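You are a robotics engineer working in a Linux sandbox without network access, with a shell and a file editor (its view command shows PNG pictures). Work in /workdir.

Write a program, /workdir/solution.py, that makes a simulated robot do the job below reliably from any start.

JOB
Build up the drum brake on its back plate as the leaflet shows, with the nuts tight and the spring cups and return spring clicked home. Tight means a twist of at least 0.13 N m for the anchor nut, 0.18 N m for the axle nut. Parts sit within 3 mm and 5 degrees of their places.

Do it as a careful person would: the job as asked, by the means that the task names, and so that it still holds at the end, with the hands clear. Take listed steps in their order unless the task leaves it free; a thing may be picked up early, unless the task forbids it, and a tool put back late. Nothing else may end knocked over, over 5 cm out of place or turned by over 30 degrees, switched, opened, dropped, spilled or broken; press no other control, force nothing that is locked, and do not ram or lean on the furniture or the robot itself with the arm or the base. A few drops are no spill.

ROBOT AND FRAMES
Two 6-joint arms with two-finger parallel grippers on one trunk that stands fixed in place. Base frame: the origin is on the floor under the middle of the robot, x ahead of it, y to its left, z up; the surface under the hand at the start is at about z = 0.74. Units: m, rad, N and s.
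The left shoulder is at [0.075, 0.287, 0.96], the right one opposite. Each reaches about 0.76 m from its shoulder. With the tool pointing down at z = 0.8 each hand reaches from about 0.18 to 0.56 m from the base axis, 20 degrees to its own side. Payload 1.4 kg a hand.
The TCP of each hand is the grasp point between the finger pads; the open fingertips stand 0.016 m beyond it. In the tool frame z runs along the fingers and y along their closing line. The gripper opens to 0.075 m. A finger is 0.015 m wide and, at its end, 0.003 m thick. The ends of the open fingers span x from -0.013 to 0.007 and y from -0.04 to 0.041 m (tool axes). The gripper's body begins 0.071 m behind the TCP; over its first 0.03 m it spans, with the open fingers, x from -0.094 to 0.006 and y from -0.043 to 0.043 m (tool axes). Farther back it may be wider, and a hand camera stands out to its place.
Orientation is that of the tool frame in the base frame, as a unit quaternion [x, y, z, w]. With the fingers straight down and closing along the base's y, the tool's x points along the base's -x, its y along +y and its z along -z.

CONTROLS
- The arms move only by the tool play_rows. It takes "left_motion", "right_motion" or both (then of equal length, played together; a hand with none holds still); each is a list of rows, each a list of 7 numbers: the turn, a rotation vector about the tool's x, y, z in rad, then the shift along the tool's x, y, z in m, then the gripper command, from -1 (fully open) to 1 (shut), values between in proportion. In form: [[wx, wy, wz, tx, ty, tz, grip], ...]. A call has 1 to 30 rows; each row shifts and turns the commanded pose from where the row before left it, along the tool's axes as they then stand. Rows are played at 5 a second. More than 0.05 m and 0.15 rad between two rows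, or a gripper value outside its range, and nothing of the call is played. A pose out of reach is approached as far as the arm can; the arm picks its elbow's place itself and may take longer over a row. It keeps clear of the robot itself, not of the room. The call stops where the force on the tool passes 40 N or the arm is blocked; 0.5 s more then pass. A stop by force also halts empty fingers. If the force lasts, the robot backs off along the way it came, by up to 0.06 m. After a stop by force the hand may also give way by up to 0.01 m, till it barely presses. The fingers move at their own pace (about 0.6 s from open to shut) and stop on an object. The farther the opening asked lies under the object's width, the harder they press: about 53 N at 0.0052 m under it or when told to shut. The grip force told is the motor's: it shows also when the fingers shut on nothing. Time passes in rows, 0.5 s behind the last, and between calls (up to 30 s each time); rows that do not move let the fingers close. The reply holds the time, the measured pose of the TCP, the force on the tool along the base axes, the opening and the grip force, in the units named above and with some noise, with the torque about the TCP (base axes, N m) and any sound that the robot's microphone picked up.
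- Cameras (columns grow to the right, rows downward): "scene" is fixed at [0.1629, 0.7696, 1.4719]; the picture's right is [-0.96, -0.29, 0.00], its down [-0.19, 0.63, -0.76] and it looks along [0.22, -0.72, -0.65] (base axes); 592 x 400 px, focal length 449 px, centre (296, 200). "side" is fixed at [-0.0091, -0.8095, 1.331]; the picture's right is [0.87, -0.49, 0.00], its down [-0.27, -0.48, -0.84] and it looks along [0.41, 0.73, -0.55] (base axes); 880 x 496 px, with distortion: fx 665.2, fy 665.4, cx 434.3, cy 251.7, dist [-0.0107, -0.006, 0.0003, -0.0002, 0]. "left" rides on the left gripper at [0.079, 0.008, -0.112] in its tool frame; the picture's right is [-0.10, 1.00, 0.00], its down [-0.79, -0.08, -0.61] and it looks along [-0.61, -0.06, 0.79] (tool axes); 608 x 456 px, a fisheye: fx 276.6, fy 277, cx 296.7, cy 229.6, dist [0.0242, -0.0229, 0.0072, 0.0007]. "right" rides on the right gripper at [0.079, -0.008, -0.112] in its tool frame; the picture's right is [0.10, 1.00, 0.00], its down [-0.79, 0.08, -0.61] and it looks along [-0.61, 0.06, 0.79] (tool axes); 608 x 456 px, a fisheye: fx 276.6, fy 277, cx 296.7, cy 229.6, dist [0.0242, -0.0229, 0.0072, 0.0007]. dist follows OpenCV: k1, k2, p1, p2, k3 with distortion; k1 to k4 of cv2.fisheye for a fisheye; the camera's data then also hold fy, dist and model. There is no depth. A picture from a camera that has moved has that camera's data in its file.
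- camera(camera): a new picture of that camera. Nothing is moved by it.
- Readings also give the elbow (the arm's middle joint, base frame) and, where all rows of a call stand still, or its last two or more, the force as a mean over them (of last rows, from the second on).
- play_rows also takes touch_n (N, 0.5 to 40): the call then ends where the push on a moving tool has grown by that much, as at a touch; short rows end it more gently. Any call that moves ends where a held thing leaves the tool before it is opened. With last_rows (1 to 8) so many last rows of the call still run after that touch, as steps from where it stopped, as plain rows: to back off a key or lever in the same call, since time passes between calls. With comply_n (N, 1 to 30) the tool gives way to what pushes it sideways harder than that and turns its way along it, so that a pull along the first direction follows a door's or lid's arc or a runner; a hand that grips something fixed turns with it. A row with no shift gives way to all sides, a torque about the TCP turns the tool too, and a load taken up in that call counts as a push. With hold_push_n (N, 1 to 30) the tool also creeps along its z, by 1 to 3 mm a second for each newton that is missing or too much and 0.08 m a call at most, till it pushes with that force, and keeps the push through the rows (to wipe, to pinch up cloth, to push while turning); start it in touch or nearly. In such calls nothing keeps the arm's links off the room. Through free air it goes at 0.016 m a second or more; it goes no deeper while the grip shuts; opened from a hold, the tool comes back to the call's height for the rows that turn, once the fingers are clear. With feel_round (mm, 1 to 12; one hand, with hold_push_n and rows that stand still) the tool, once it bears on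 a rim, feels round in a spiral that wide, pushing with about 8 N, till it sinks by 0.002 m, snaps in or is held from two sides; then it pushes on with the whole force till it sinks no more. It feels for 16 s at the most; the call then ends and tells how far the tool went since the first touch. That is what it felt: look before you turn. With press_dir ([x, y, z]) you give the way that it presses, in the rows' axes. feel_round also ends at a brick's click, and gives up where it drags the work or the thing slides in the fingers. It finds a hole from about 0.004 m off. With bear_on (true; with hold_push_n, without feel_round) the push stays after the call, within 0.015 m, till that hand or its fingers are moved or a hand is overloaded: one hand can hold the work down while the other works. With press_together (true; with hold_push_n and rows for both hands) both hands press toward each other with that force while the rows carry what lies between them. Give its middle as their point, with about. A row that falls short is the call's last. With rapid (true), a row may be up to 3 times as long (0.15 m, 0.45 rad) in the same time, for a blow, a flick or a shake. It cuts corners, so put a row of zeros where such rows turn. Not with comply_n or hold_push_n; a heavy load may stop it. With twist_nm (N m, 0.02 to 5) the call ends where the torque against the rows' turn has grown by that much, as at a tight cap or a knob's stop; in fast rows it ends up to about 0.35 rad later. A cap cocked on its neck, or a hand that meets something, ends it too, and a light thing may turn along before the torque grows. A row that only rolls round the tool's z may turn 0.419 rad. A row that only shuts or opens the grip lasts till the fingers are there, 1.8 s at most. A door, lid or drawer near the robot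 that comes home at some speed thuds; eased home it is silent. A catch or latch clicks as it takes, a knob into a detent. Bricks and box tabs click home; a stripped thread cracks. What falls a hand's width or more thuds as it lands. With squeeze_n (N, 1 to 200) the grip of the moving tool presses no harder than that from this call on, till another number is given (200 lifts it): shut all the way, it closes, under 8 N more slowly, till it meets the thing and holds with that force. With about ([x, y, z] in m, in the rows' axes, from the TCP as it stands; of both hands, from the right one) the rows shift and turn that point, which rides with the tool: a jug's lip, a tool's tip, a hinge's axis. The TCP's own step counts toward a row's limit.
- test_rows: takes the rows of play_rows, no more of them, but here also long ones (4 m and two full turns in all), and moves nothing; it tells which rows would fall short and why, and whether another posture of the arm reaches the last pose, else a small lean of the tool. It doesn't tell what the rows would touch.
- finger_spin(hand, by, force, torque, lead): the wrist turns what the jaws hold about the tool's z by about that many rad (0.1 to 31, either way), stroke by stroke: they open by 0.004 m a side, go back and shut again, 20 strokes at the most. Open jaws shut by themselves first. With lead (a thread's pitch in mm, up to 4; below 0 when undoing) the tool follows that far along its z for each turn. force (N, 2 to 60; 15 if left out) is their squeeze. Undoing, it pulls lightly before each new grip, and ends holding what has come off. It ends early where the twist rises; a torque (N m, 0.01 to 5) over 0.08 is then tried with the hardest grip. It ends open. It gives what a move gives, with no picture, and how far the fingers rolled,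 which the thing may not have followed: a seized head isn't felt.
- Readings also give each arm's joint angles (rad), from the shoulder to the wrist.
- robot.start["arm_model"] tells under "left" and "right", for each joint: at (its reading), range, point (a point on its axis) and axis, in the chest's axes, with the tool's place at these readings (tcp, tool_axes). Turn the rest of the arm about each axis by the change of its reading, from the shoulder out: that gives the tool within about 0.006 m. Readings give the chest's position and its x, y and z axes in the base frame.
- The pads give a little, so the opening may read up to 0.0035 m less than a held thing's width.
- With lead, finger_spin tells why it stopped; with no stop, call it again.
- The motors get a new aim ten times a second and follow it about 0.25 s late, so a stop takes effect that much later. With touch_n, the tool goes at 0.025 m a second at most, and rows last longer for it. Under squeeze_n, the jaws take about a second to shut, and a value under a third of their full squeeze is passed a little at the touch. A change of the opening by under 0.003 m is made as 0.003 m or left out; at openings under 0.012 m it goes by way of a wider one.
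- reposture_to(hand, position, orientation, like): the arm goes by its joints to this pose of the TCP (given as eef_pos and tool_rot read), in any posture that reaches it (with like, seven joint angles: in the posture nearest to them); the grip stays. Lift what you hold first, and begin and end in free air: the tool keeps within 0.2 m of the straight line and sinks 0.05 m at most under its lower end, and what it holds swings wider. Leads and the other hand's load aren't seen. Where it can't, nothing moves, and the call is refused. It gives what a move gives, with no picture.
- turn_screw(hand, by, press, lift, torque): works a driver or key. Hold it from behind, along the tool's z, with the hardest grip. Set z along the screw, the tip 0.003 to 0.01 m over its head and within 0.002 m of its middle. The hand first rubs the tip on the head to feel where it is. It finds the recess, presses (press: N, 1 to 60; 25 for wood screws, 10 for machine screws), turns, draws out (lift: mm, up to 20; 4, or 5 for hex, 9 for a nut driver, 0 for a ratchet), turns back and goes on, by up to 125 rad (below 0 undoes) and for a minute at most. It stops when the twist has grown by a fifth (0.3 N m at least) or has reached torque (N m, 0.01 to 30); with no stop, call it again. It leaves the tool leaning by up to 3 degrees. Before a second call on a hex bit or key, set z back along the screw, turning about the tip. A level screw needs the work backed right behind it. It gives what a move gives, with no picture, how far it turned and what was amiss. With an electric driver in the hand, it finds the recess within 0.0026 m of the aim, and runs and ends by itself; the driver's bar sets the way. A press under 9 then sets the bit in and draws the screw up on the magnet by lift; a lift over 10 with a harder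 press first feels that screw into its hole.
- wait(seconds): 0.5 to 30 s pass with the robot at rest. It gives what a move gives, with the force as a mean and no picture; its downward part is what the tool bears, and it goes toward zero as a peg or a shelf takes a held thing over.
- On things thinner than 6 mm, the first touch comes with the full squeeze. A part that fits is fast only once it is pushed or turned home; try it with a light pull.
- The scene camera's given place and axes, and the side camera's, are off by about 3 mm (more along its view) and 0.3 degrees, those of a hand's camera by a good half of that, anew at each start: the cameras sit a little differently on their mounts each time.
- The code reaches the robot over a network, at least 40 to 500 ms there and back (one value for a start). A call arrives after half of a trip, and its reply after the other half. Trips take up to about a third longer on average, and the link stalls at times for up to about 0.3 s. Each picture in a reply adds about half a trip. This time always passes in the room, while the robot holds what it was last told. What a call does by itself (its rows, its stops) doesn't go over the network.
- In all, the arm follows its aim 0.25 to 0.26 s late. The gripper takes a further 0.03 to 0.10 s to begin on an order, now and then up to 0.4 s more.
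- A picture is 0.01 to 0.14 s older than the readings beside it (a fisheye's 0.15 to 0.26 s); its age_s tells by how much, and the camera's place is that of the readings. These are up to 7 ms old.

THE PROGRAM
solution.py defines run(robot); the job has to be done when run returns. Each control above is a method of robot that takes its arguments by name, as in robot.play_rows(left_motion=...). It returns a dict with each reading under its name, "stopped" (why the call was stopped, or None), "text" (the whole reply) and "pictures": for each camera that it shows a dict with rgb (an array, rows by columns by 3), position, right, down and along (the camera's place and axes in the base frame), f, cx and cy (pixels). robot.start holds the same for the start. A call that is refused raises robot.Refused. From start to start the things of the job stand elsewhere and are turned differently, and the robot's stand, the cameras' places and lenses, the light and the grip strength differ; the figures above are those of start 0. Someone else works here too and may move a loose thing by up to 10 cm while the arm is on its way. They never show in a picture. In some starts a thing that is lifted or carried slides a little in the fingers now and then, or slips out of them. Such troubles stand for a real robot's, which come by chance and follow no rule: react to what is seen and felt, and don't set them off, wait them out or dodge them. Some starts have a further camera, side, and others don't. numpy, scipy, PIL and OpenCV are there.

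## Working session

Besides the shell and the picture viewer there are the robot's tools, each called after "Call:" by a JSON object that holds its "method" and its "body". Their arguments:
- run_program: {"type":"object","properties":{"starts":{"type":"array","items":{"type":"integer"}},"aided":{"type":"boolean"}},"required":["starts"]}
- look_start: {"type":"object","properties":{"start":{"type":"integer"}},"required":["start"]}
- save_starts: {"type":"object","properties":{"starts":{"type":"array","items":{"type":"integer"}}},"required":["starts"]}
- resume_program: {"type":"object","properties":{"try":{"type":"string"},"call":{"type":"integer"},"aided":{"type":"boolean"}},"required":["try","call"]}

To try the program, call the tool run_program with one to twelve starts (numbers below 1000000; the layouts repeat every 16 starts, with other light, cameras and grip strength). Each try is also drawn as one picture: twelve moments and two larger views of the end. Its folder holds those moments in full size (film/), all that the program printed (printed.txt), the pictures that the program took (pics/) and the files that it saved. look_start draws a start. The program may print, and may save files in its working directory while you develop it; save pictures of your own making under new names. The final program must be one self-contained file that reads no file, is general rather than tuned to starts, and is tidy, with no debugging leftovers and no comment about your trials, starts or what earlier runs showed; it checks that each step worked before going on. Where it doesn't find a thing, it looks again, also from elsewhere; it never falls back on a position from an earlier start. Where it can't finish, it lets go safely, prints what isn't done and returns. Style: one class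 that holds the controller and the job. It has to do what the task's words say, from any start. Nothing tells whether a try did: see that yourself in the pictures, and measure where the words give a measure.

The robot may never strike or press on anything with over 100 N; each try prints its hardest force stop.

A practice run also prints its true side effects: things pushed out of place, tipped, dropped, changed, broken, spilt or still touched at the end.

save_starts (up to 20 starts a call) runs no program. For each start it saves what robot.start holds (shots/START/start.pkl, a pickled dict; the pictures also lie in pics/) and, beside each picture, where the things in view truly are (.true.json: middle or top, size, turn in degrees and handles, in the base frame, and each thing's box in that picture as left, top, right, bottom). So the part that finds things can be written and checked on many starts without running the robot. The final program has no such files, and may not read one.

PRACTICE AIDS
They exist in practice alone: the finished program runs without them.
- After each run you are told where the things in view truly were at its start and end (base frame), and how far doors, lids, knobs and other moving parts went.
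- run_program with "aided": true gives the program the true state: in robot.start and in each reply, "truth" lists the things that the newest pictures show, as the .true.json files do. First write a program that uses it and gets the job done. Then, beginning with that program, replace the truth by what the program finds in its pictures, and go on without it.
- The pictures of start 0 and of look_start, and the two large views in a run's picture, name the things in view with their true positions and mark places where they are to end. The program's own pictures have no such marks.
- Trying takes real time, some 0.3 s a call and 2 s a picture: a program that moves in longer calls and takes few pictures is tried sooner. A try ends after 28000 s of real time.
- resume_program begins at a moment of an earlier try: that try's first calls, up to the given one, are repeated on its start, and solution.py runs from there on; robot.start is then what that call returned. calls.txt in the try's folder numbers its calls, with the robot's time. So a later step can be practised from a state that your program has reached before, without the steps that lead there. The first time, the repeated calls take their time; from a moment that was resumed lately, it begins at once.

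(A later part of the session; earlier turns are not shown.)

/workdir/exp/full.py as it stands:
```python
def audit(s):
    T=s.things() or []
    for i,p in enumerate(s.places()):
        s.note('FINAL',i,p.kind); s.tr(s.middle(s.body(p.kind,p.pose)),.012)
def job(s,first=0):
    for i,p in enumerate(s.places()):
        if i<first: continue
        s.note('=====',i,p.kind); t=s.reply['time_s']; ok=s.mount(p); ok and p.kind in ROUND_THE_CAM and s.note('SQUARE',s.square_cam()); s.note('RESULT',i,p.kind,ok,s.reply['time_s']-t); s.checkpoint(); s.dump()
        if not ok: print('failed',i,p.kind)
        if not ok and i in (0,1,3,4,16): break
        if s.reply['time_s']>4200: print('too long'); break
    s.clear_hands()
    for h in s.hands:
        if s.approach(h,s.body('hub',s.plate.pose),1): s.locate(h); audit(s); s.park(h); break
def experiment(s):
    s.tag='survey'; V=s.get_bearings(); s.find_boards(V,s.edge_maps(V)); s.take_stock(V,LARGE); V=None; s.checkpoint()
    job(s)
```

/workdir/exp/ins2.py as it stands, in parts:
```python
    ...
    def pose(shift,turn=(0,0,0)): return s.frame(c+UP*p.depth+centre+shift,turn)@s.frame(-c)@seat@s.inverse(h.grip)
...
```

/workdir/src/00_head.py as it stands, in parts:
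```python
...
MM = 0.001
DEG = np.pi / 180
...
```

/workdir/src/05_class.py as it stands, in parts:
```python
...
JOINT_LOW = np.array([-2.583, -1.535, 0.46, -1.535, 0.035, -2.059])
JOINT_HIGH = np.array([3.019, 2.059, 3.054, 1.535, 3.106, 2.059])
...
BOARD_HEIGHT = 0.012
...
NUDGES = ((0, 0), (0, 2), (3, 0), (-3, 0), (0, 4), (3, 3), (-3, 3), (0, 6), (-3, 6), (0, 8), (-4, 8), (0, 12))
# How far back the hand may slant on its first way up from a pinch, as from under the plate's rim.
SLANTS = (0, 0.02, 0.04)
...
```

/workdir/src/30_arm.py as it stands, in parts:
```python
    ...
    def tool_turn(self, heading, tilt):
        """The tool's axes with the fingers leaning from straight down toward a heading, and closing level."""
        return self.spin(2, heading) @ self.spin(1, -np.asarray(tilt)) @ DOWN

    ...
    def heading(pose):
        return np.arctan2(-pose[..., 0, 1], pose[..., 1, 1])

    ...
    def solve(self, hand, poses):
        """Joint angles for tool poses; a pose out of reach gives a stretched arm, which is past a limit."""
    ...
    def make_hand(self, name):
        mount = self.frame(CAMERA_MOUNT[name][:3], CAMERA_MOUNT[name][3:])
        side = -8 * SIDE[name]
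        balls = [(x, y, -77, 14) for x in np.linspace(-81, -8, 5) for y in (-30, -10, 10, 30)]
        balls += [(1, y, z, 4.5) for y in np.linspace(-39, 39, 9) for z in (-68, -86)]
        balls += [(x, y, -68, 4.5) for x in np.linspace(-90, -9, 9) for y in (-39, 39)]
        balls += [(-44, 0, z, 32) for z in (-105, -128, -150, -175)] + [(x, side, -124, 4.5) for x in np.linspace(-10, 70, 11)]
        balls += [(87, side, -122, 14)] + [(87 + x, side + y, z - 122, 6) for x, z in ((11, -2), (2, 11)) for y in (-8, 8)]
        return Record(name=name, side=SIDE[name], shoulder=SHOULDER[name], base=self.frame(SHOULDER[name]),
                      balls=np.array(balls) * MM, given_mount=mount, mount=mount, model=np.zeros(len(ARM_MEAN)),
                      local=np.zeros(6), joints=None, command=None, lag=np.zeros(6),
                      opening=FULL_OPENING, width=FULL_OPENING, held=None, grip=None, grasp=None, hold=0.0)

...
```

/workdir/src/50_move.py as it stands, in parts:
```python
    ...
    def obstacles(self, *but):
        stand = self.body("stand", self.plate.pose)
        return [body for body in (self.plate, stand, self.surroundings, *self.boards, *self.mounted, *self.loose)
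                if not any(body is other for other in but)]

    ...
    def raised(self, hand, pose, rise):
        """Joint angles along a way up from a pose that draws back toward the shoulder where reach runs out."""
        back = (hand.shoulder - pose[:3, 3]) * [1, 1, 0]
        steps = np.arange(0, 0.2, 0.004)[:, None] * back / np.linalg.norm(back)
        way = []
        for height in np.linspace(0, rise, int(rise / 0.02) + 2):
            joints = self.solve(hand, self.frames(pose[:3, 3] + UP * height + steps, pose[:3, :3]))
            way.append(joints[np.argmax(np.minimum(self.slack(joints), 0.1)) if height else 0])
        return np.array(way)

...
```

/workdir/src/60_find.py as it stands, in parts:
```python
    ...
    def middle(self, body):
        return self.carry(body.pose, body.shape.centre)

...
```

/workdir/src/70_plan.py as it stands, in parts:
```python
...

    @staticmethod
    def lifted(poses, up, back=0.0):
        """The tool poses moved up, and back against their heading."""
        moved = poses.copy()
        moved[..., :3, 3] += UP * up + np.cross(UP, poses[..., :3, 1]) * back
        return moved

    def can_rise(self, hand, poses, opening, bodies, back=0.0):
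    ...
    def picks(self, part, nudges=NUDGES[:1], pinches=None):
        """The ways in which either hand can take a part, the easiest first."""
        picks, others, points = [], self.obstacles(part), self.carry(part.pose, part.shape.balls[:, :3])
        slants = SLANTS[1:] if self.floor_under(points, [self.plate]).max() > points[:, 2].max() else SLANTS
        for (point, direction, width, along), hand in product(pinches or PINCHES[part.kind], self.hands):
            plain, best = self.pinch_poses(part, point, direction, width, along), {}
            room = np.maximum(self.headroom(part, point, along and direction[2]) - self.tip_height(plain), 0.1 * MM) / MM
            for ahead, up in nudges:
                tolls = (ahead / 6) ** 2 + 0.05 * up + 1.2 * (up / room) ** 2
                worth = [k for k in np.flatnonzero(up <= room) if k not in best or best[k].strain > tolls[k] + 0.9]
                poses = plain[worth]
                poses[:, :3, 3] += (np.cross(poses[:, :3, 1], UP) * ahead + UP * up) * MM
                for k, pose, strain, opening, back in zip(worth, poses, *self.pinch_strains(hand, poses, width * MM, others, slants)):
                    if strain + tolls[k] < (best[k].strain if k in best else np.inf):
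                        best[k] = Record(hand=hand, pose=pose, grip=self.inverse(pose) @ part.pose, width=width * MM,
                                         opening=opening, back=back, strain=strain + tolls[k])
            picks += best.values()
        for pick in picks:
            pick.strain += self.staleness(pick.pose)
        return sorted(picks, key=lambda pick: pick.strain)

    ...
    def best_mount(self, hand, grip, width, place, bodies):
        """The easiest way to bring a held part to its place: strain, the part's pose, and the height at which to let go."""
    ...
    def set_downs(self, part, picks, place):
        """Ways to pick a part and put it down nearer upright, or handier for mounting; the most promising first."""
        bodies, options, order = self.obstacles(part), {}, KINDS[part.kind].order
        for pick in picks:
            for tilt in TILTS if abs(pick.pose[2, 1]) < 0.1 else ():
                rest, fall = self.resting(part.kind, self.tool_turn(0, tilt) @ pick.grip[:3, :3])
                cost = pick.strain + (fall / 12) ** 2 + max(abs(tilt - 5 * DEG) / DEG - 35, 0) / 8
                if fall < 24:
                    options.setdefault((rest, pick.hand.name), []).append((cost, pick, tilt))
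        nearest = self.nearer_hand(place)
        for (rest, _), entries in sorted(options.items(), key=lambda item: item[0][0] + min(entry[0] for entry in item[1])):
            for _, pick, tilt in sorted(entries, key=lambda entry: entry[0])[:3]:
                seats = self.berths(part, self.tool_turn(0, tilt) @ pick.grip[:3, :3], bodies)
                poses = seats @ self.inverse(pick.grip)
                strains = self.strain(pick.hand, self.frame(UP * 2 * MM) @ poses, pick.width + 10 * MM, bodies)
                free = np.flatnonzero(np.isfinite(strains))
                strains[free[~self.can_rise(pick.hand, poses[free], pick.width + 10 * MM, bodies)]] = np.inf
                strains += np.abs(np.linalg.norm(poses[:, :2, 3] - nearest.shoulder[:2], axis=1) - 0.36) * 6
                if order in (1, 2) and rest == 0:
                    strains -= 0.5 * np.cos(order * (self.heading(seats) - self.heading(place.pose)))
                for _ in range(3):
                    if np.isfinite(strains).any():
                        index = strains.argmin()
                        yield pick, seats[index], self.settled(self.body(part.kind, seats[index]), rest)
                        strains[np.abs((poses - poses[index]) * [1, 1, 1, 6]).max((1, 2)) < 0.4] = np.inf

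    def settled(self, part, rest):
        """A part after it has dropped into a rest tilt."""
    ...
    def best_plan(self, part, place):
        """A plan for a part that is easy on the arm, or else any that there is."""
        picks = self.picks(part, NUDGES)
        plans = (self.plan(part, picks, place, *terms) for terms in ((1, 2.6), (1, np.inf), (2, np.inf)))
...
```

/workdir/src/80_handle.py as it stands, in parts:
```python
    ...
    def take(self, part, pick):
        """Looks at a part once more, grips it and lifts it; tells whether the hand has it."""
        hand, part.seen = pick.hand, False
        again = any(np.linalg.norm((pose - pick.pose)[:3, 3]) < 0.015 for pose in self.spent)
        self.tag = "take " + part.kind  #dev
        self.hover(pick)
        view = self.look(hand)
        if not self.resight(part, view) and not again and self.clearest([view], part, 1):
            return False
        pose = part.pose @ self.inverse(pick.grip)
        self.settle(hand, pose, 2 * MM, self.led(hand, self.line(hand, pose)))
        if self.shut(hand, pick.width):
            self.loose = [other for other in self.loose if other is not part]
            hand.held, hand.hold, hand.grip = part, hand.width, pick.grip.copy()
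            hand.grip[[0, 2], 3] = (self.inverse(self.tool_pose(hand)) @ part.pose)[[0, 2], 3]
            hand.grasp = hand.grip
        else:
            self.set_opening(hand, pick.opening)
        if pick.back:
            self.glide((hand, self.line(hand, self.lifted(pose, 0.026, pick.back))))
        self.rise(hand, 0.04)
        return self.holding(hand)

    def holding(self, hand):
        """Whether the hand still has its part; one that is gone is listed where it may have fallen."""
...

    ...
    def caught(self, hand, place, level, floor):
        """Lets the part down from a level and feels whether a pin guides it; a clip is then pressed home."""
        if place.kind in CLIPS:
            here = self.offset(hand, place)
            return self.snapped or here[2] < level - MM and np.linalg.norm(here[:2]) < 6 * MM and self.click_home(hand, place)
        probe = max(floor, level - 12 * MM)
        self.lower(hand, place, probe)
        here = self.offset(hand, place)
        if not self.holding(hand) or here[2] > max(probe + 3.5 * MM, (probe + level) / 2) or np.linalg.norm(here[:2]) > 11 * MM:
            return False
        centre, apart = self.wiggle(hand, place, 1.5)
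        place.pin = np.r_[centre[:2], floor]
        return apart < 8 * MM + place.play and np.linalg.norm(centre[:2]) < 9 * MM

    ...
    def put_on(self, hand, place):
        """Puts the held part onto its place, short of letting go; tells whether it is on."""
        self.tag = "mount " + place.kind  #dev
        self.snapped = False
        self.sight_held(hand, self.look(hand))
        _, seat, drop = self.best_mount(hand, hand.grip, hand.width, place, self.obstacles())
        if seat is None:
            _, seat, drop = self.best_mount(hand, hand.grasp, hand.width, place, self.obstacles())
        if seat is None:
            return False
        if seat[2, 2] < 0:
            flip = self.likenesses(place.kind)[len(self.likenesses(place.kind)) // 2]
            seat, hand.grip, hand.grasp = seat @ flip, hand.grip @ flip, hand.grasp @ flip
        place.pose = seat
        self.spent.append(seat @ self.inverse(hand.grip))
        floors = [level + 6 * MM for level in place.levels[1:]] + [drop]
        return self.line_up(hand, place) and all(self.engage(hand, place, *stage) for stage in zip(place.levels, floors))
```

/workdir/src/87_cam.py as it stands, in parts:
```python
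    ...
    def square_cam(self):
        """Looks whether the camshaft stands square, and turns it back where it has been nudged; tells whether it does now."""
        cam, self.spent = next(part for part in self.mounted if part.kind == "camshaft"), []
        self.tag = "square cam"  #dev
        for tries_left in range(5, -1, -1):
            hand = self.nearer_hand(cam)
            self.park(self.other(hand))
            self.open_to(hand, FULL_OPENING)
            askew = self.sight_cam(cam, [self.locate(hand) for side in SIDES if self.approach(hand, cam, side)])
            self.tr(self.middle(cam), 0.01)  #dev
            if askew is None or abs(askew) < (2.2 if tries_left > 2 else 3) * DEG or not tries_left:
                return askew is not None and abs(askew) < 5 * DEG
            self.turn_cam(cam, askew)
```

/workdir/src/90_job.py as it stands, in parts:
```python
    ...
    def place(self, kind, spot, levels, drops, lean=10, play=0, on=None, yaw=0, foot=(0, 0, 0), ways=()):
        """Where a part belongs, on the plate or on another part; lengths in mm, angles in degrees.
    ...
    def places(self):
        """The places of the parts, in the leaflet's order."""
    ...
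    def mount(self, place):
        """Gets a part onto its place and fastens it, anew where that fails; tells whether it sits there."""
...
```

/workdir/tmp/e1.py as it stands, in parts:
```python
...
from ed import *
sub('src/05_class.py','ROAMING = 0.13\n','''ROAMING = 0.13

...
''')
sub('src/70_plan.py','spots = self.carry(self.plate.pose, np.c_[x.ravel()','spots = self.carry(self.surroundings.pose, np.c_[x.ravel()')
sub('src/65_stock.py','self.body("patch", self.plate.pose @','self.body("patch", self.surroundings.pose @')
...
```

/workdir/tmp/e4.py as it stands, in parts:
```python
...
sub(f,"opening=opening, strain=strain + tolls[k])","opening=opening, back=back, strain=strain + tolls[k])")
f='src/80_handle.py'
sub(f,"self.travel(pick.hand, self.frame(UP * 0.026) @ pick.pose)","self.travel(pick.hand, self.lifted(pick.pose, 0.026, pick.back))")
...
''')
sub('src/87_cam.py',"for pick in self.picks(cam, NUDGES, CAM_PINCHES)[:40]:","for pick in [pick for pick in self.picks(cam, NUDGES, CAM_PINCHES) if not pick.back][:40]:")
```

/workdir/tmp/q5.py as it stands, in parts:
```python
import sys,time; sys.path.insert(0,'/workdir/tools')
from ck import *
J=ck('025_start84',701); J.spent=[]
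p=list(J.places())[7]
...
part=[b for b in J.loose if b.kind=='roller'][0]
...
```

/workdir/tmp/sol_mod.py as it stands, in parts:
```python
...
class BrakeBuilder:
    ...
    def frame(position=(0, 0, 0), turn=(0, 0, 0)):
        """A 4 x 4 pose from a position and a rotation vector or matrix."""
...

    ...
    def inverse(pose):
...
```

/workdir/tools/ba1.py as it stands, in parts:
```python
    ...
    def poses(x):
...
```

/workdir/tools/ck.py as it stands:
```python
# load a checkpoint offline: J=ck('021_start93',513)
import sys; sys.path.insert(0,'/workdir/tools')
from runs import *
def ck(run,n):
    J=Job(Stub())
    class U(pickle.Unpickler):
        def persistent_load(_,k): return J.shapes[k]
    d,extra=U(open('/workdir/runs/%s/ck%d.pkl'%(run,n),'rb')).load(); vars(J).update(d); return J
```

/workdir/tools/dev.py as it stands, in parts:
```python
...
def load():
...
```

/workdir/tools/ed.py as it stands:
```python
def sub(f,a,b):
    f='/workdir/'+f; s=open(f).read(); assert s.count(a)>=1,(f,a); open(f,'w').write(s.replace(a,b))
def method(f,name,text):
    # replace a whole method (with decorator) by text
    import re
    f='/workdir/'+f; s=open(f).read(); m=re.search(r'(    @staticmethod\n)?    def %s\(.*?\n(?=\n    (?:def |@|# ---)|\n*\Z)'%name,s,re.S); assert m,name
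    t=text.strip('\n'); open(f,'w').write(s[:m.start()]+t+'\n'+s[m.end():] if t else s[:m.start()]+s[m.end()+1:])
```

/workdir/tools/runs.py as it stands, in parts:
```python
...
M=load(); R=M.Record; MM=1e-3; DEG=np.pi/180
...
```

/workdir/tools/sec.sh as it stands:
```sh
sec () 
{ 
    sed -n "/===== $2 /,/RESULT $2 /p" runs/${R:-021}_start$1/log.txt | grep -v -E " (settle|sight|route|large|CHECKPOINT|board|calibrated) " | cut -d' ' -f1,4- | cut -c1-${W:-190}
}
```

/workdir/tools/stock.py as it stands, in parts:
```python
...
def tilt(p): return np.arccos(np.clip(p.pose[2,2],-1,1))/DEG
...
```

```bash
cd /workdir && python - <<'E'
import sys,re; sys.path.insert(0,'/workdir/tools')
from ed import *
sub('src/70_plan.py','''                        strains[np.abs((poses - poses[index]) * [1, 1, 1, 6]).max((1, 2)) < 0.4] = np.inf
''','''                        strains[np.abs((poses - poses[index]) * [1, 1, 1, 6]).max((1, 2)) < 0.4] = np.inf
                        strains[np.abs(seats[:, 2, 3] - seats[index, 2, 3]) < BOARD_HEIGHT / 2] += 2
''')
E
cat >> tmp/q5.py <<'E'
t=time.time(); pick,stage=J.best_plan(part,p); print(pick and (pick.hand.name,J.tilt(pick.pose)/DEG),stage is not None and stage[:3,3],J.least,time.time()-t)
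E
export OMP_NUM_THREADS=1 OPENBLAS_NUM_THREADS=1; python tmp/q5.py | tail -13
```

```text
[ 0.456 -0.115  0.741] 304 None inf
[0.576 0.125 0.753] 173 None inf
[ 0.456 -0.115  0.741] 304 None inf
[ 0.476 -0.195  0.741] 267 None inf
[0.576 0.125 0.753] 173 None inf
[ 0.456 -0.115  0.741] 304 None inf
[ 0.476 -0.195  0.741] 267 None inf
[0.576 0.125 0.753] 173 None inf
[ 0.456 -0.115  0.741] 304 None inf
[ 0.462 -0.071  0.751] 69 None inf
[0.576 0.118 0.763] 39 None inf
[0.461 0.01  0.751] 91 None inf
None False inf 102.94507193565369
```

```bash
cd /workdir && cat > tmp/q6.py <<'E'
import sys,time; sys.path.insert(0,'/workdir/tools')
from ck import *
J=ck('025_start84',701); J.spent=[]
for idx in (7,6):
  p=list(J.places())[idx]
  if idx==6: J.mounted=[b for b in J.mounted if b.kind!='roller']
  print(idx,p.pose[:3,3])
  for h in J.hands:
    for up in (0,2,4):
        row=[]
        for t in (40,45,47.5,50,52.5,55,57.5,60,62.5,65):
            turn=J.tool_turn(0,t*DEG); pose=J.frame(np.array([0,0,9+up])*1e-3-turn@M.PAD,turn); g=J.inverse(pose)
            s,seat,d=J.best_mount(h,g,.0207,p,J.obstacles())
            row.append('%g:-'%t if seat is None else '%g:d%.0f,h%.0f,%.1f'%(t,d*1e3,J.heading(seat@pose)/DEG,s))
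        print(h.name,up,' '.join(row))
E
export OMP_NUM_THREADS=1 OPENBLAS_NUM_THREADS=1; python tmp/q6.py
```

```text
7 [ 0.688 -0.095  0.81 ]
left 0 40:- 45:- 47.5:- 50:- 52.5:- 55:- 57.5:- 60:- 62.5:- 65:-
left 2 40:- 45:- 47.5:- 50:- 52.5:- 55:- 57.5:- 60:- 62.5:- 65:-
left 4 40:- 45:- 47.5:- 50:- 52.5:- 55:- 57.5:- 60:- 62.5:- 65:-
right 0 40:- 45:- 47.5:- 50:- 52.5:- 55:- 57.5:- 60:- 62.5:- 65:-
right 2 40:- 45:- 47.5:- 50:- 52.5:- 55:- 57.5:- 60:- 62.5:- 65:-
right 4 40:- 45:- 47.5:- 50:- 52.5:- 55:d8,h61,2.7 57.5:d8,h61,2.4 60:d8,h61,2.5 62.5:d8,h61,2.7 65:d8,h61,2.8
6 [ 0.689 -0.051  0.81 ]
left 0 40:- 45:- 47.5:- 50:- 52.5:- 55:- 57.5:d6,h-44,2.5 60:d6,h-44,2.1 62.5:d6,h-44,2.3 65:d0,h-59,1.2
left 2 40:- 45:- 47.5:- 50:- 52.5:- 55:- 57.5:d4,h-44,2.1 60:d4,h-44,1.7 62.5:d4,h-44,1.9 65:d0,h-59,1.1
left 4 40:- 45:- 47.5:- 50:- 52.5:- 55:- 57.5:d4,h-44,1.8 60:d4,h-44,1.4 62.5:d4,h-44,1.4 65:d2,h-59,1.0
right 0 40:- 45:- 47.5:- 50:- 52.5:- 55:- 57.5:- 60:- 62.5:- 65:-
right 2 40:- 45:- 47.5:d8,h31,3.1 50:- 52.5:- 55:- 57.5:- 60:- 62.5:- 65:-
right 4 40:- 45:- 47.5:d6,h31,2.5 50:d8,h16,3.2 52.5:- 55:- 57.5:- 60:- 62.5:- 65:-
```

```bash
cd /workdir && sed -i 's/for up in (0,2,4)/for up in (5,6,7)/; s/(40,45,47.5,50,52.5,55,57.5,60,62.5,65)/(40,45,47.5,48.75,50,52.5,55,57.5,60)/' tmp/q6.py; export OMP_NUM_THREADS=1 OPENBLAS_NUM_THREADS=1; python tmp/q6.py
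```

```text
7 [ 0.688 -0.095  0.81 ]
left 5 40:- 45:- 47.5:- 48.75:- 50:- 52.5:- 55:- 57.5:- 60:-
left 6 40:- 45:- 47.5:- 48.75:- 50:- 52.5:- 55:- 57.5:- 60:-
left 7 40:- 45:- 47.5:- 48.75:- 50:- 52.5:- 55:- 57.5:- 60:-
right 5 40:- 45:- 47.5:- 48.75:- 50:- 52.5:- 55:d6,h61,2.4 57.5:d6,h61,2.1 60:d8,h61,2.4
right 6 40:- 45:d8,h1,2.4 47.5:d8,h31,2.5 48.75:d8,h46,2.4 50:d8,h46,2.4 52.5:d8,h46,2.5 55:d6,h61,2.2 57.5:d6,h61,1.9 60:d6,h61,1.9
right 7 40:- 45:d8,h1,2.1 47.5:d8,h31,2.2 48.75:d8,h46,2.1 50:d8,h46,2.1 52.5:d8,h46,2.1 55:d4,h61,2.0 57.5:d4,h61,1.7 60:d6,h61,1.9
6 [ 0.689 -0.051  0.81 ]
left 5 40:- 45:- 47.5:- 48.75:- 50:- 52.5:- 55:- 57.5:d2,h-44,1.7 60:d2,h-44,1.2
left 6 40:- 45:- 47.5:- 48.75:- 50:- 52.5:- 55:- 57.5:d2,h-44,1.6 60:d2,h-44,1.1
left 7 40:- 45:- 47.5:- 48.75:- 50:- 52.5:- 55:- 57.5:d2,h-44,1.5 60:d2,h-44,1.1
right 5 40:- 45:- 47.5:d8,h31,2.3 48.75:d8,h31,2.4 50:d8,h31,2.8 52.5:- 55:- 57.5:- 60:-
right 6 40:- 45:- 47.5:d6,h31,2.0 48.75:d6,h31,2.2 50:d8,h31,2.5 52.5:- 55:- 57.5:- 60:-
right 7 40:- 45:- 47.5:d6,h31,1.7 48.75:d6,h31,1.9 50:d6,h31,2.2 52.5:- 55:- 57.5:- 60:-
```

```bash
cd /workdir && python - <<'E'
import sys,re; sys.path.insert(0,'/workdir/tools')
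from ed import *
sub('src/05_class.py','''# How far back the hand''','''# A roller may also be pinched this much higher, which keeps the fingers over the cam's head.
HIGH_PINCH = 7
# How far back the hand''')
sub('src/70_plan.py','''            for ahead, up in nudges:
                tolls = (ahead / 6) ** 2 + 0.05 * up + 1.2 * (up / room) ** 2
''','''            for ahead, up in (*nudges, *[(0, HIGH_PINCH)] * (part.kind == "roller")):
                if up == HIGH_PINCH:
                    picks, best = picks + list(best.values()), {}
                tolls = (ahead / 6) ** 2 + 0.05 * up + 1.2 * (up / room) ** 2
''')
E
export OMP_NUM_THREADS=1 OPENBLAS_NUM_THREADS=1; python tmp/q5.py | tail -13 & python tmp/pr.py 36 45 26 40 41; wait
```

```text
L4 [ 0.61 -0.08] roller l t60 h-45 d4 s2.1+1.9 w2; roller r t58 h60 d4 s0.8+1.6 w2
[ 0.456 -0.115  0.741] 627 1.3797299908712206 3.4585258488761426
[0.576 0.125 0.753] 360 1.5595340510713602 3.25805124040561
[ 0.456 -0.115  0.741] 627 1.3797300391499339 3.458525896403868
[ 0.476 -0.195  0.741] 550 1.3795343061373124 3.458330163646058
[0.576 0.125 0.753] 360 1.559534050790552 3.2580512398364094
[ 0.456 -0.115  0.741] 627 1.379729990601214 3.458525848109959
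[ 0.476 -0.195  0.741] 550 1.3795343087970187 3.4583301647733142
[0.576 0.125 0.753] 360 1.5595340291599193 3.2580512181284274
[ 0.456 -0.115  0.741] 627 1.3797300128970986 3.458525868873397
[ 0.462 -0.071  0.751] 112 None inf
[0.576 0.118 0.763] 59 None inf
[0.461 0.01  0.751] 134 None inf
('left', np.float64(35.0)) [ 0.456 -0.115  0.741] 3.4585258488761426 23.106479167938232
L13 [ 0.56 -0.03] roller r t45 h45 d6 s1.4+1.9 w1; roller l51>r t48 h60 d4 s1.4+0.9 w2
L10 [ 0.56 -0.07] roller r t55 h75 d4 s1.5+0.8 w2; roller l35>r t53 h75 d0 s0.7+0.8 w2
L8 [ 0.51 -0.08] roller l t48 h-75 d0 s0.8+0.5 w2; roller r t70 h90 d4 s0.6+1.1 w3
L9 [0.51 0.03] roller l t35 h-75 d0 s0.5+0.4 w2; roller r30>l t55 h-90 d6 s0.6+1.7 w2
```

```bash
cd /workdir && python - <<'E'
import sys,re; sys.path.insert(0,'/workdir/tools')
from ed import *
sub('src/80_handle.py','''        if not self.holding(hand) or here[2] > max(probe + 3.5 * MM, (probe + level) / 2) or np.linalg.norm(here[:2]) > 11 * MM:
''','''        highest = level - 4.5 * MM if place.kind == "roller" else np.inf
        if not self.holding(hand) or here[2] > min(max(probe + 3.5 * MM, (probe + level) / 2), highest) or np.linalg.norm(here[:2]) > 11 * MM:
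''')
sub('src/80_handle.py','''        _, seat, drop = self.best_mount(hand, hand.grip, hand.width, place, self.obstacles())
        if seat is None:
            _, seat, drop = self.best_mount(hand, hand.grasp, hand.width, place, self.obstacles())
        if seat is None:
''','''        mounts = (self.best_mount(hand, grip, hand.width, place, self.obstacles()) for grip in (hand.grip, hand.grasp, hand.planned))
        _, seat, drop = next((mount for mount in mounts if mount[1] is not None), (0, None, 0))
        if seat is None:
''')
sub('src/80_handle.py','''            hand.grasp = hand.grip
        else:''','''            hand.grasp, hand.planned = hand.grip, pick.grip
        else:''')
sub('src/30_arm.py','grip=None, grasp=None, hold','grip=None, grasp=None, planned=None, hold')
E
. tools/sec.sh; W=130 sec 82 6 | grep -v "held\|located" | head -30; W=130 sec 82 7 | grep -v "held\|located" | head -24; W=130 sec 89 7 | grep -B3 -A3 stopped;  W=130 sec 95 7 | grep -B3 -A3 stopped
```

```text
355 ===== 6 roller
355 plan roller ('left', 0.44, 40) False
359 resight roller 0.48 [0.733 -0.9994 -0.5932]
362 shut left 20.7 19.7 53.9
365 LOST roller 0
365 PUT False
367 NOT SEATED
371 inspected roller [0.5605 0.2193 0.7613] 1.21e-06 0.703 roller/0:0.70 roller/90:0.25 cup/180:0.24
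371 plan roller ('left', 0.43, 30) False
375 resight roller 0.551 [-0.55 1.68 0.14]
379 shut left 20.7 19.7 53.9
386 offset [0.41 1.33 19.04]
391 offset [-2.58 2.26 1.44]
394 touched [-3.04 3.69 0.35] [0.2646 -0.9643 -0]
395 swept [4.46 -0.83 -1.33]
396 lowered [7.15 -3.36 12.62] 0.5
400 touched [-4.36 -1.41 -0.20] [0.9643 0.2646 -0]
401 swept [6.37 0.58 -2.96]
402 lowered [10.55 -3.25 12.79] 0.5
409 pecked [-0.37 1.57 -13.40]
410 lowered [-0.02 1.78 -0.60] 0.5
415 wiggled [-0.44 1.08 -0.88] 3.5 [-0.04 -1.83 0.19] [0.67 1.40 -0.07] [1.27 0.95 -0.16] [-1.90 -0.52 0.04]
416 lowered [-2.19 -0.01 -0.71] 0
416 PUT True
420 check roller [0.5409 0.5913 0.0717 -0.0214 0.0655] [0.95 -0.77 -1.76] [-0.0206 0.0739 0.0002]
420   TRUE cam roller [-2.34 1.82 -2.41] 0 -98
420   TRUE brake camshaft [-1.34 -22.18 -18.41] 0 93
425 cam 0.321 204 2.13 [0.4485 -0.9283 0.4969]
425   TRUE brake camshaft [-1.06 -0.17 -1.60] 0 93
425 SQUARE True
425 ===== 7 roller
425 plan roller ('right', 0.57, 30) False
430 resight roller 0.518 [-0.0976 0.8262 0.2717]
433 shut right 20.7 19.7 54.2
436 LOST roller 0
436 PUT False
438 NOT SEATED
442 inspected roller [0.3055 -0.1264 0.7486] 0 0.73 roller/0:0.73 roller/90:0.25 roller/90:0.25
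442 plan roller ('right', 0.35, -5) False
446 resight roller 0.593 [-0.75 -1.39 0.14]
449 shut right 20.7 19.7 54.1
456 offset [-1.04 -0.55 22.18]
458 offset [-1.99 -1.32 7.04]
462 touched [-0.82 -4.49 -0.66] [-0.0086 1 -0]
463 swept [0.73 -2.37 -13.30]
464 lowered [0.65 -2.11 -0.67] 4
469 wiggled [1.21 -1.25 -0.87] 5.46 [-0.67 -1.48 -0.20] [-0.09 2.48 0.06] [3.11 -0.52 0.27] [-2.35 -0.48 -0.13]
469 PUT True
473 check roller [0.6221 0.6605 0.4947 0.3699 0.222] [-0.75 1.73 -1.05] [-0.0323 -0.008 0.0003]
473   TRUE cam roller [-0.59 -0.64 -2.35] 0 -112
473   TRUE brake camshaft [-0.59 23.36 -18.35] 0 91
477 cam 0.364 173 1.37 [0.5291 -0.1691 0.67]
477   TRUE brake camshaft [-1.06 1.83 -1.60] 0 91
477 SQUARE True
385 inspected roller [0.3605 0.0854 0.7505] 90 0.398 roller/90:0.40 cup/90:0.22 roller/0:0.21
385 plan roller ('right', 0.74, 52) True
390 resight roller 0.242 [-0.47 2.08 1.03]
391 stopped stopped in row 10 (right hand): the force on the tool passed its limit at 40 N (the readings are from after the stop);
393 shut right 20.7 19.8 55.4
398 held roller [0.60 0.55 0.50 0.52 0.43 0.46] [-0.82 0.29 1.26 0.10 -0.10 0.05]
412 inspected roller [0.3738 0.1079 0.7457] 0 0.661 roller/0:0.62 cup/180:0.27 anchor nut/0:0.25
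421   TRUE brake camshaft [-0.36 1.73 -0.82] 0 84
421 turn cam left 0.0429 44.9 20 9
426 located 0.342 [-0.78 -1.50 -0.10]
432 stopped stopped in row 1 (left hand): the held thing left the tool; the commanded pose is now the measured one
432 shut left 44.9 26.7 0
436 located 0.209 [0.57 1.25 0.40]
438 located 0.312 [0.74 0.31 1.45]
```

```bash
cd /workdir && . tools/sec.sh; W=120 sec 82 15 | grep -v "held\|located\|press" | head -50; echo; W=120 sec 95 15 | grep -v "held\|located\|press" | head -60
```

```text
916 ===== 15 return spring
920 spring [-13.78 -8.64 -1.15 1.72 -2.46 -2.55 0.21 -3.99 -9.17 -13.21 -15.44 -18.06 -15.77 -16.61 -15.43]
920 inspected return spring [0.2698 0.354 0.7485] 69.7 0.52 
920 plan return spring ('left', 0.54, 5) True
924 resight return spring 0.518 [-1.37 0.10 1.85]
927 shut left 12.8 11.9 53.7
929 LOST return spring 0
933 spring [-14.70 -7.77 -0.75 1.35 -2.71 -4.00 -0.49 -2.98 -7.76 -12.20 -15.38 -18.23 -16.21 -19.50 -15.63]
933 inspected return spring [0.2687 0.3805 0.7485] 68.3 0.516 
933 plan return spring ('left', 0.61, 5) True
936 resight return spring 0.523 [-0.45 -2.03 0.32]
942 shut left 12.8 11.9 53.8
955 spring [1.27 -3.56 -11.02 -12.80 -13.27 -14.78 -13.68 -9.29 -5.03 -0.63 -3.57 -9.15 -16.38 -9.32 -2.64]
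955 inspected return spring [0.3237 0.2566 0.7673] 0.981 0.512 
955 plan return spring ('left', 0.17, 30) False
957 resight return spring 0.461 [-2.07 -6.52 -0.37]
960 shut left 12.8 12.5 54
966 offset [1.71 1.55 21.19]
970 offset [-1.03 -0.29 4.75]
972 pecked [2.16 -2.49 -0.08]
977 pecked [2.31 0.15 1.42]
983 pecked [1.42 -2.45 1.32]
990 pecked [2.56 -0.87 1.29]
995 pecked [0.87 1.88 -3.79]
1005 pecked [1.05 -0.45 0.86]
1010 pecked [1.83 1.54 -3.25]
1014 stopped stopped in row 11 (left hand): the arm was blocked; the commanded pose is now the measured one
1022 pecked [-0.34 0.82 -2.84]
1026 stopped stopped in row 16 (left hand): the arm was blocked; the commanded pose is now the measured one
1029 PUT False
1045 spring [-2.28 -9.80 -11.69 -11.54 -11.71 -14.81 -15.12 -13.48 -7.06 -3.08 -0.91 -2.21 -3.46 -1.97 2.57]
1045 inspected return spring [0.312 -0.0469 0.7486] 23.6 0.525 
1045 plan return spring ('right', 0.57, 0) False
1049 resight return spring 0.531 [0.2762 0.5049 0.6071]
1054 shut right 12.8 11.9 54.3
1062 offset [0.50 -0.98 21.91]
1065 offset [-1.26 -0.82 3.77]
1067 touched [-4.03 -0.35 -1.69] [1.00 0.00 0.00]
1068 swept [0.03 -1.32 -4.77]
1070 HEARD snap
1071 PUT True
1074 check return spring [0.2177 0.257 0.1822 0.1689] [-0.5756 0.4363 0.2072] [0.0196 -0.0134 -0.5672]
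1078 cam 0.367 183 2.24 [0.2065 0.2164 0.339]
1078   TRUE brake camshaft [-1.06 1.83 -1.60] 0 92
1078 turn cam right 0.18 37.9 25 9
1090 shut right 37.9 33.4 8.4
1096 cam 0.314 182 15.8 [-0.86 -0.50 1.42]
1096   TRUE brake camshaft [-1.06 0.83 -1.60] 0 105
1096 turn cam left 0.363 45.9 30 9
1106 shut left 45.9 45.7 10.2

916 ===== 15 return spring
920 spring [2.66 -2.96 -10.97 -24.11 -13.13 -15.50 -15.38 -11.09 -3.13 0.84 -2.80 -8.37 -9.59 -8.50 -1.97]
920 inspected return spring [0.264 0.303 0.7477] 0.341 0.527 
920 plan return spring ('right', 0.63, 40) False
927 resight return spring 0.509 [1.86 0.08 0.67]
930 shut right 12.8 11.7 56.8
936 offset [-0.56 1.19 21.13]
939 offset [-2.88 -0.20 4.56]
942 touched [-5.95 -0.06 0.10] [1.00 0.00 0.00]
943 swept [0.92 -1.52 -2.61]
952 touched [-6.15 0.97 -0.44] [1.00 0.00 0.00]
953 swept [-0.36 0.85 -3.39]
964 pecked [0.61 -0.47 -2.53]
973 touched [-4.53 0.71 -0.47] [1.00 0.00 0.00]
974 swept [-0.40 0.44 -3.23]
983 touched [-5.27 -1.37 -6.20] [1.00 0.00 0.00]
984 swept [-2.44 -3.56 -7.90]
988 touched [-4.65 1.73 -0.91] [1.00 0.00 0.00]
989 swept [1.05 0.80 -3.50]
1001 pecked [0.06 1.82 -3.83]
1013 pecked [-1.14 0.46 1.37]
1015 PUT False
1029 spring [-1.54 3.24 -2.99 -10.00 -10.44 -10.34 -6.44 -3.07 -2.02 -5.12 -10.79 -14.08 -26.29 -12.47 -8.33]
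1029 inspected return spring [0.3063 0.045 0.7478] 23.8 0.532 
1029 plan return spring ('left', 0.55, -5) False
1032 resight return spring 0.527 [-0.906 0.2296 -0.2872]
1035 shut left 12.8 11.8 56.8
1041 offset [-171.48 95.62 26.22]
1042 REACH rm can: row 12 (row 12: joint 6 at its end (1 is at the shoulder); short by 0.007 m and 0.017 rad)
1042 stopped stopped in row 13 (left hand): the force on the tool passed its limit at 40 N (the readings are from after 
1043 offset [-61.04 24.46 1.47]
1045 REACH rm can: row 3 (row 3: joint 6 at its end (1 is at the shoulder); short by 0.015 m and 0.035 rad)
1046 REACH rm can: row 2 (row 2: joint 6 at its end (1 is at the shoulder); short by 0.015 m and 0.035 rad)
1046 stopped stopped in row 3 (left hand): the arm was blocked (hand on something outside); the commanded pose is now th
1047 touched [-60.12 26.00 0.25] [-1.00 -0.00 -0.00]
1048 swept [-59.70 24.53 -1.01]
1049 REACH rm can: row 1 (row 1: joint 6 at its end (1 is at the shoulder); short by 0.022 m and 0.035 rad)
1051 stopped stopped in row 4 (left hand): the force on the tool passed its limit at 46 N (the readings are from after t
1052 stopped stopped in row 9 (left hand): the force on the tool passed its limit at 44 N (the readings are from after t
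1052 touched [-58.43 24.60 -0.20] [1.00 0.00 0.00]
1053 stopped stopped in row 4 (left hand): the force on the tool passed its limit at 41 N (the readings are from after t
1053 swept [-58.71 24.77 -0.70]
1054 REACH rm can: row 5 (row 5: joint 6 at its end (1 is at the shoulder); short by 0.005 m and 0.017 rad)
1054 PUT False
1055 LOST return spring 0
1059 spring [-3.44 -9.78 -13.74 -12.16 -12.94 -16.29 -15.35 -15.39 -9.20 -2.50 -0.05 -2.85 -4.60 -2.74 2.36]
1059 inspected return spring [0.4016 0.3452 0.7598] 25.2 0.522 
1059 plan return spring ('left', 0.64, -5) False
1061 resight return spring 0.523 [-0.13 1.07 0.79]
1064 shut left 12.8 11.8 57.1
1070 offset [1.91 -0.25 22.27]
1072 offset [0.34 1.67 3.93]
1074 touched [-3.25 1.52 -1.21] [1.00 0.00 0.00]
1075 swept [0.45 -1.33 -3.20]
1077 HEARD snap
1078 PUT True
1081 check return spring [0.3742 0.4141 0.3172 0.3112] [-0.79 -1.10 0.34] [0.002 -0.0175 0.3214]
1086 cam 0.492 204 3.89 [0.69 2.15 0.32]
1086   TRUE brake camshaft [-0.36 1.73 -0.82] 0 93
1086 turn cam right 0.319 33.1 30 9
```

```bash
cd /workdir && awk '$1>=1029 && $1<=1046' runs/021_start95/log.txt | cut -d' ' -f1,4- | cut -c1-170; grep -A4 "^#10\(3[6-9]\|40\|42\) " runs/021_start95/replies.txt | cut -c1-260
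```

```text
1029 spring [-1.54 3.24 -2.99 -10.00 -10.44 -10.34 -6.44 -3.07 -2.02 -5.12 -10.79 -14.08 -26.29 -12.47 -8.33]
1029 inspected return spring [0.3063 0.045 0.7478] 23.8 0.532 
1029 plan return spring ('left', 0.55, -5) False
1029 route left 3 3
1030 settle left [-0.14 0.65 -0.19 0.07 -0.11 -0.08] [-0.03 1.54 -3.56]
1031 settle left [-0.02 -0.17 0.01 -0.33 0.02 0.01] [1.18 -1.53 0.80]
1032 resight return spring 0.527 [-0.906 0.2296 -0.2872]
1033 settle left [-0.13 0.06 -0.02 0.18 0.21 -0.10] [0.90 1.66 0.02]
1035 shut left 12.8 11.8 56.8
1037 held spring 0.969 [0.23 -0.12 0.14 -0.20 1.35 0.03]
1037 route left -7.94 3
1039 settle left [0.24 0.37 0.25 0.07 -0.11 -0.17] [-3.55 -0.32 -3.52]
1040 settle left [0.07 -0.23 -0.23 0.64 -0.02 0.02] [-0.70 -0.22 1.11]
1041 sight left 0.363 1250 [1.69 0.13 3.06] [0.5685 -0.3223 -0.195]
1041 located 0.363 [0.3512 -0.4864 -0.27]
1041 held spring 0.971 [0.60 -0.20 0.34 0.40 -0.51 0.14]
1041 offset [-171.48 95.62 26.22]
1042 REACH rm can: row 12 (row 12: joint 6 at its end (1 is at the shoulder); short by 0.007 m and 0.017 rad)
1042 stopped stopped in row 13 (left hand): the force on the tool passed its limit at 40 N (the readings are from after the stop); the commanded pose is now the measured 
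1043 sight left 0.108 1972 [1.73 0.44 -2.24] [-0.0807 -0.087 -0.4943]
1043 sight left 0.24 1917 [2.32 2.44 -3.21] [0.17 -0.96 1.77]
1043 held spring 0.848 [0.36 0.14 1.57 -0.62 -0.80 0.44]
1043 offset [-61.04 24.46 1.47]
1044 settle left [0.23 -2.46 1.49 14.51 -0.38 -2.28] [-63.73 26.32 -1.44]
1045 REACH rm can: row 3 (row 3: joint 6 at its end (1 is at the shoulder); short by 0.015 m and 0.035 rad)
1045 settle left [0.02 -2.39 1.59 14.04 -0.62 -2.40] [-62.04 26.67 -2.12]
1046 REACH rm can: row 2 (row 2: joint 6 at its end (1 is at the shoulder); short by 0.015 m and 0.035 rad)
1046 stopped stopped in row 3 (left hand): the arm was blocked (hand on something outside); the commanded pose is now the measured one
#1036 play_rows {'left_motion': 10}
time_s: 3250.4
left joints allow a turn about the tool's z of: [1.222, -2.967]
#1038 play_rows {'left_motion': 30}
time_s: 3258.6
left joints allow a turn about the tool's z of: [4.363, 0.0]
#1039 play_rows {'left_motion': 15}
time_s: 3262.4
left joints allow a turn about the tool's z of: [4.363, 0.0]
#1040 play_rows {'left_motion': 16}
time_s: 3266.3
left joints allow a turn about the tool's z of: [4.363, 0.0]
#1042 play_rows {'left_motion': 26}
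time_s: 3270.6
left hand out of reach, approached as far as the arm can: row 12 (row 12: joint 6 at its end (1 is at the shoulder); short by 0.007 m and 0.017 rad)
left joints allow a turn about the tool's z of: [4.189, 0.0]
stops so far: 1, the hardest at 40 N
```

```bash
cd /workdir && for f in runs/021*/log.txt; do echo $f $(grep -c REACH $f) $(grep REACH $f | grep -o "joint [0-9] at its end\|stretched\|too far\|self" | sort | uniq -c | tr '\n' ' '); done; grep -h REACH runs/021*/log.txt | cut -d' ' -f1,5- | cut -c1-140 | awk 'NR%6==0' | head -30; grep -n "slack(" src/*.py | cut -c1-170; grep -h "calibrated" runs/021*/log.txt | awk '{print}' | tail -1; python - <<'E'
import pickle,glob,numpy as np
for f in sorted(glob.glob('/workdir/runs/021*/state.pkl')):
    d=pickle.load(open(f,'rb')); print(f[-17:-10],*[(np.degrees(m[:6])).round(1) for m,_ in d['hands'].values()])
E
```

```text
runs/021_start82/log.txt 0
runs/021_start83/log.txt 0
runs/021_start84/log.txt 93 53 joint 3 at its end 3 stretched
runs/021_start87/log.txt 0
runs/021_start88/log.txt 0
runs/021_start89/log.txt 0
runs/021_start90/log.txt 0
runs/021_start91/log.txt 0
runs/021_start92/log.txt 0
runs/021_start93/log.txt 0
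runs/021_start94/log.txt 6 6 joint 6 at its end
runs/021_start95/log.txt 5 5 joint 6 at its end
740 rm can: row 1 (row 1: joint 3, 4 at its end (1 is at the shoulder); short by 0.023 m and 0.035 rad)
771 rm can: row 2 (row 2: joint 3, 4 at its end (1 is at the shoulder); short by 0.027 m and 0.035 rad)
787 rm can: row 2 (row 2: joint 3 at its end (1 is at the shoulder); short by 0.007 m and 0.052 rad)
799 rm can: row 2 (row 2: joint 3 at its end (1 is at the shoulder); short by 0.023 m and 0.035 rad)
833 rm can: row 3 (row 3: joint 3 at its end (1 is at the shoulder); short by 0.003 m and 0.07 rad)
849 rm can: row 2 (row 2: joint 3 at its end (1 is at the shoulder); short by 0.019 m and 0.087 rad)
861 rm can: row 2 (row 2: joint 3 at its end (1 is at the shoulder); short by 0.008 m and 0.0 rad)
904 rm can: row 4 (row 4: joint 3 at its end (1 is at the shoulder); short by 0.024 m and 0.087 rad)
924 rm can: row 1 (row 1: joint 3 at its end (1 is at the shoulder); short by 0.01 m and 0.035 rad)
934 rm can: row 1 (row 1: joint 3 at its end (1 is at the shoulder); short by 0.009 m and 0.122 rad)
948 rm can: row 3 (row 3: joint 3 at its end (1 is at the shoulder); short by 0.018 m and 0.017 rad)
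962 rm can: row 4 (row 4: joint 3, 4 at its end (1 is at the shoulder); short by 0.004 m and 0.0 rad)
970 rm can: row 1 (row 1: joint 3, 4 at its end (1 is at the shoulder); short by 0.018 m and 0.087 rad)
983 rm can: row 1 (row 1: joint 3, 4 at its end (1 is at the shoulder); short by 0.004 m and 0.0 rad)
1000 rm can: row 1 (row 1: joint 3, 4 at its end (1 is at the shoulder); short by 0.043 m and 0.087 rad)
273 rm can: row 2 (row 2: joint 6 at its end (1 is at the shoulder); short by 0.012 m and 0.035 rad)
1046 rm can: row 2 (row 2: joint 6 at its end (1 is at the shoulder); short by 0.015 m and 0.035 rad)
src/30_arm.py:72:    def slack(joints):
src/50_move.py:63:            way.append(joints[np.argmax(np.minimum(self.slack(joints), 0.1)) if height else 0])
src/50_move.py:198:            reachable = np.flatnonzero(self.slack(self.solve(hand, poses)) > 0.12)
src/70_plan.py:7:        slack = (self.slack(joints) - 0.04) / 0.25
src/70_plan.py:58:            free &= self.slack(joints) > 0.02
src/70_plan.py:120:        usable = self.slack(self.solve(hand, self.frame(UP * (place.levels[0] + 0.012)) @ poses)) > 0.02
51 120 178 calibrated 22 5.06 [0.4554 0.0243 0.7913 -0.0008] [-0.43 0.85 0.13 2.04 -1.23 -3.37] [-0.30 0.49 0.31 -2.25 -1.05 -3.92]
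start82 [ 0.3  0.2  0.8 -3.1  1.7 -4. ] [ 0.4 -0.3  0.   1.   1.5  2.7]
start83 [-0.1  0.7 -0.5  4.9 -0.9 -0.9] [-0.1  0.1 -0.4  2.2 -0.2  2.8]
start84 [-0.3  0.7 -0.4  3.6 -1.1  0.5] [ 0.3  0.3 -0.2  2.1  1.7  1.8]
start87 [-0.1  0.8  0.1 -0.7 -0.9  1.4] [ 0.2  0.6  0.3  1.7  1.4 -0.9]
start88 [-0.1  0.8 -0.3  2.3  0.3 -2.6] [-0.1 -0.6 -1.3 12.1 -2.3 -1.5]
start89 [-0.7  0.5  0.   3.2 -0.7  0.2] [-0.4  0.6  0.1  0.4 -1.3 -1.3]
start90 [ 0.2  0.4  0.4 -1.7  0.8  0.7] [-0.6  0.7  0.2  0.8 -1.9 -1.8]
start91 [-0.4  0.7  0.5  2.  -0.8  0.4] [-0.5  0.2  0.4 -1.7 -1.5 -1.5]
start92 [ 0.4  1.   0.1  1.4  1.6 -3.2] [-0.2  0.8  0.2 -1.3 -0.9  0.1]
start93 [-0.5  0.4 -1.4 -1.7 -1.7  2.1] [-0.1  1.2  0.5 -1.9  0.1 -4.3]
start94 [ 0.5  0.8 -2.1  6.2  1.8 -2.4] [ 0.2  0.7 -0.  -1.1  1.  -0.7]
start95 [-0.4  0.9  0.1  2.  -1.2 -3.4] [-0.3  0.5  0.3 -2.3 -1.  -3.9]
```

```bash
cd /workdir && python - <<'E'
import sys,re; sys.path.insert(0,'/workdir/tools')
from ed import *
method('src/30_arm.py','slack','''
    @staticmethod
    def slack(hand, joints):
        """How far, in rad, joint angles stay inside their limits, both truly and as they are read."""
        offsets = hand.model[:6]
        return np.minimum(joints - np.maximum(offsets, 0) - JOINT_LOW, JOINT_HIGH + np.minimum(offsets, 0) - joints).min(-1)
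''')
sub('src/50_move.py','np.argmax(np.minimum(self.slack(joints), 0.1))','np.argmax(np.minimum(self.slack(hand, joints), 0.1) - backs)')
sub('src/50_move.py','''        back = (hand.shoulder - pose[:3, 3]) * [1, 1, 0]
        steps = np.arange(0, 0.2, 0.004)[:, None] * back / np.linalg.norm(back)
''','''        back, backs = (hand.shoulder - pose[:3, 3]) * [1, 1, 0], np.arange(0, 0.2, 0.004)
        steps = backs[:, None] * back / np.linalg.norm(back)
''')
sub('src/50_move.py','self.slack(self.solve(hand, poses))','self.slack(hand, self.solve(hand, poses))')
sub('src/70_plan.py','self.slack(joints)','self.slack(hand, joints)')
sub('src/70_plan.py','self.slack(self.solve(','self.slack(hand, self.solve(')
sub('src/87_cam.py','(2.2 if tries_left > 2 else 3) * DEG','(2.8 if tries_left > 2 else 3.5) * DEG')
E
grep -n "slack(" src/*.py tools/*.py | cut -c1-150; cat > tmp/q7.py <<'E'
import sys,time; sys.path.insert(0,'/workdir/tools')
from ck import *
for run,n in (('025_start84',701),('021_start93',513)):
    J=ck(run,n); J.spent=[]
    for h in J.hands: h.planned=None
    p=list(J.places())[7]
    part=max([b for b in J.loose if b.kind=='roller'],key=lambda b:b.score); print(J.middle(part),part.seen,len(J.picks(part,M.NUDGES)))
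    t=time.time(); pick,stage=J.best_plan(part,p); print(pick and (pick.hand.name,J.tilt(pick.pose)/DEG),stage is not None and stage[:3,3],J.least,time.time()-t)
E
export OMP_NUM_THREADS=1 OPENBLAS_NUM_THREADS=1; python tools/build.py exp/full.py; python tmp/q7.py & python tools/dry.py 35; wait
```

```text
src/30_arm.py:72:    def slack(hand, joints):
src/50_move.py:63:            way.append(joints[np.argmax(np.minimum(self.slack(hand, joints), 0.1) - backs) if height else 0])
src/50_move.py:198:            reachable = np.flatnonzero(self.slack(hand, self.solve(hand, poses)) > 0.12)
src/70_plan.py:7:        slack = (self.slack(hand, joints) - 0.04) / 0.25
src/70_plan.py:58:            free &= self.slack(hand, joints) > 0.02
src/70_plan.py:120:        usable = self.slack(hand, self.solve(hand, self.frame(UP * (place.levels[0] + 0.012)) @ poses)) > 0.02
2734 lines
anchor bush True 68 2; anchor bush True 70 3; cam bush True 54 3; left shoe True 72 2; right shoe True 71 2; sq True camshaft True 105 7; sq True roller True 91 8; sq True roller True 92 10; link True 57 2; anchor nut True 455 4; anchor nut True 462 6; steady spring True 73 2; [0.676 0.133 0.759] True 111
('left', np.float64(35.0)) [ 0.456 -0.115  0.741] 3.4585258488761426 23.41388750076294
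[0.745 0.298 0.748] False 2
('left', np.float64(51.25)) [ 0.404 -0.144  0.743] 2.6289456422358315 29.621737957000732
steady spring True 72 2; cup True 65 2; cup True 66 2; sq True return spring True 159 19; hub True 105 3; washer True 73 3; axle nut True 613 4; 
```

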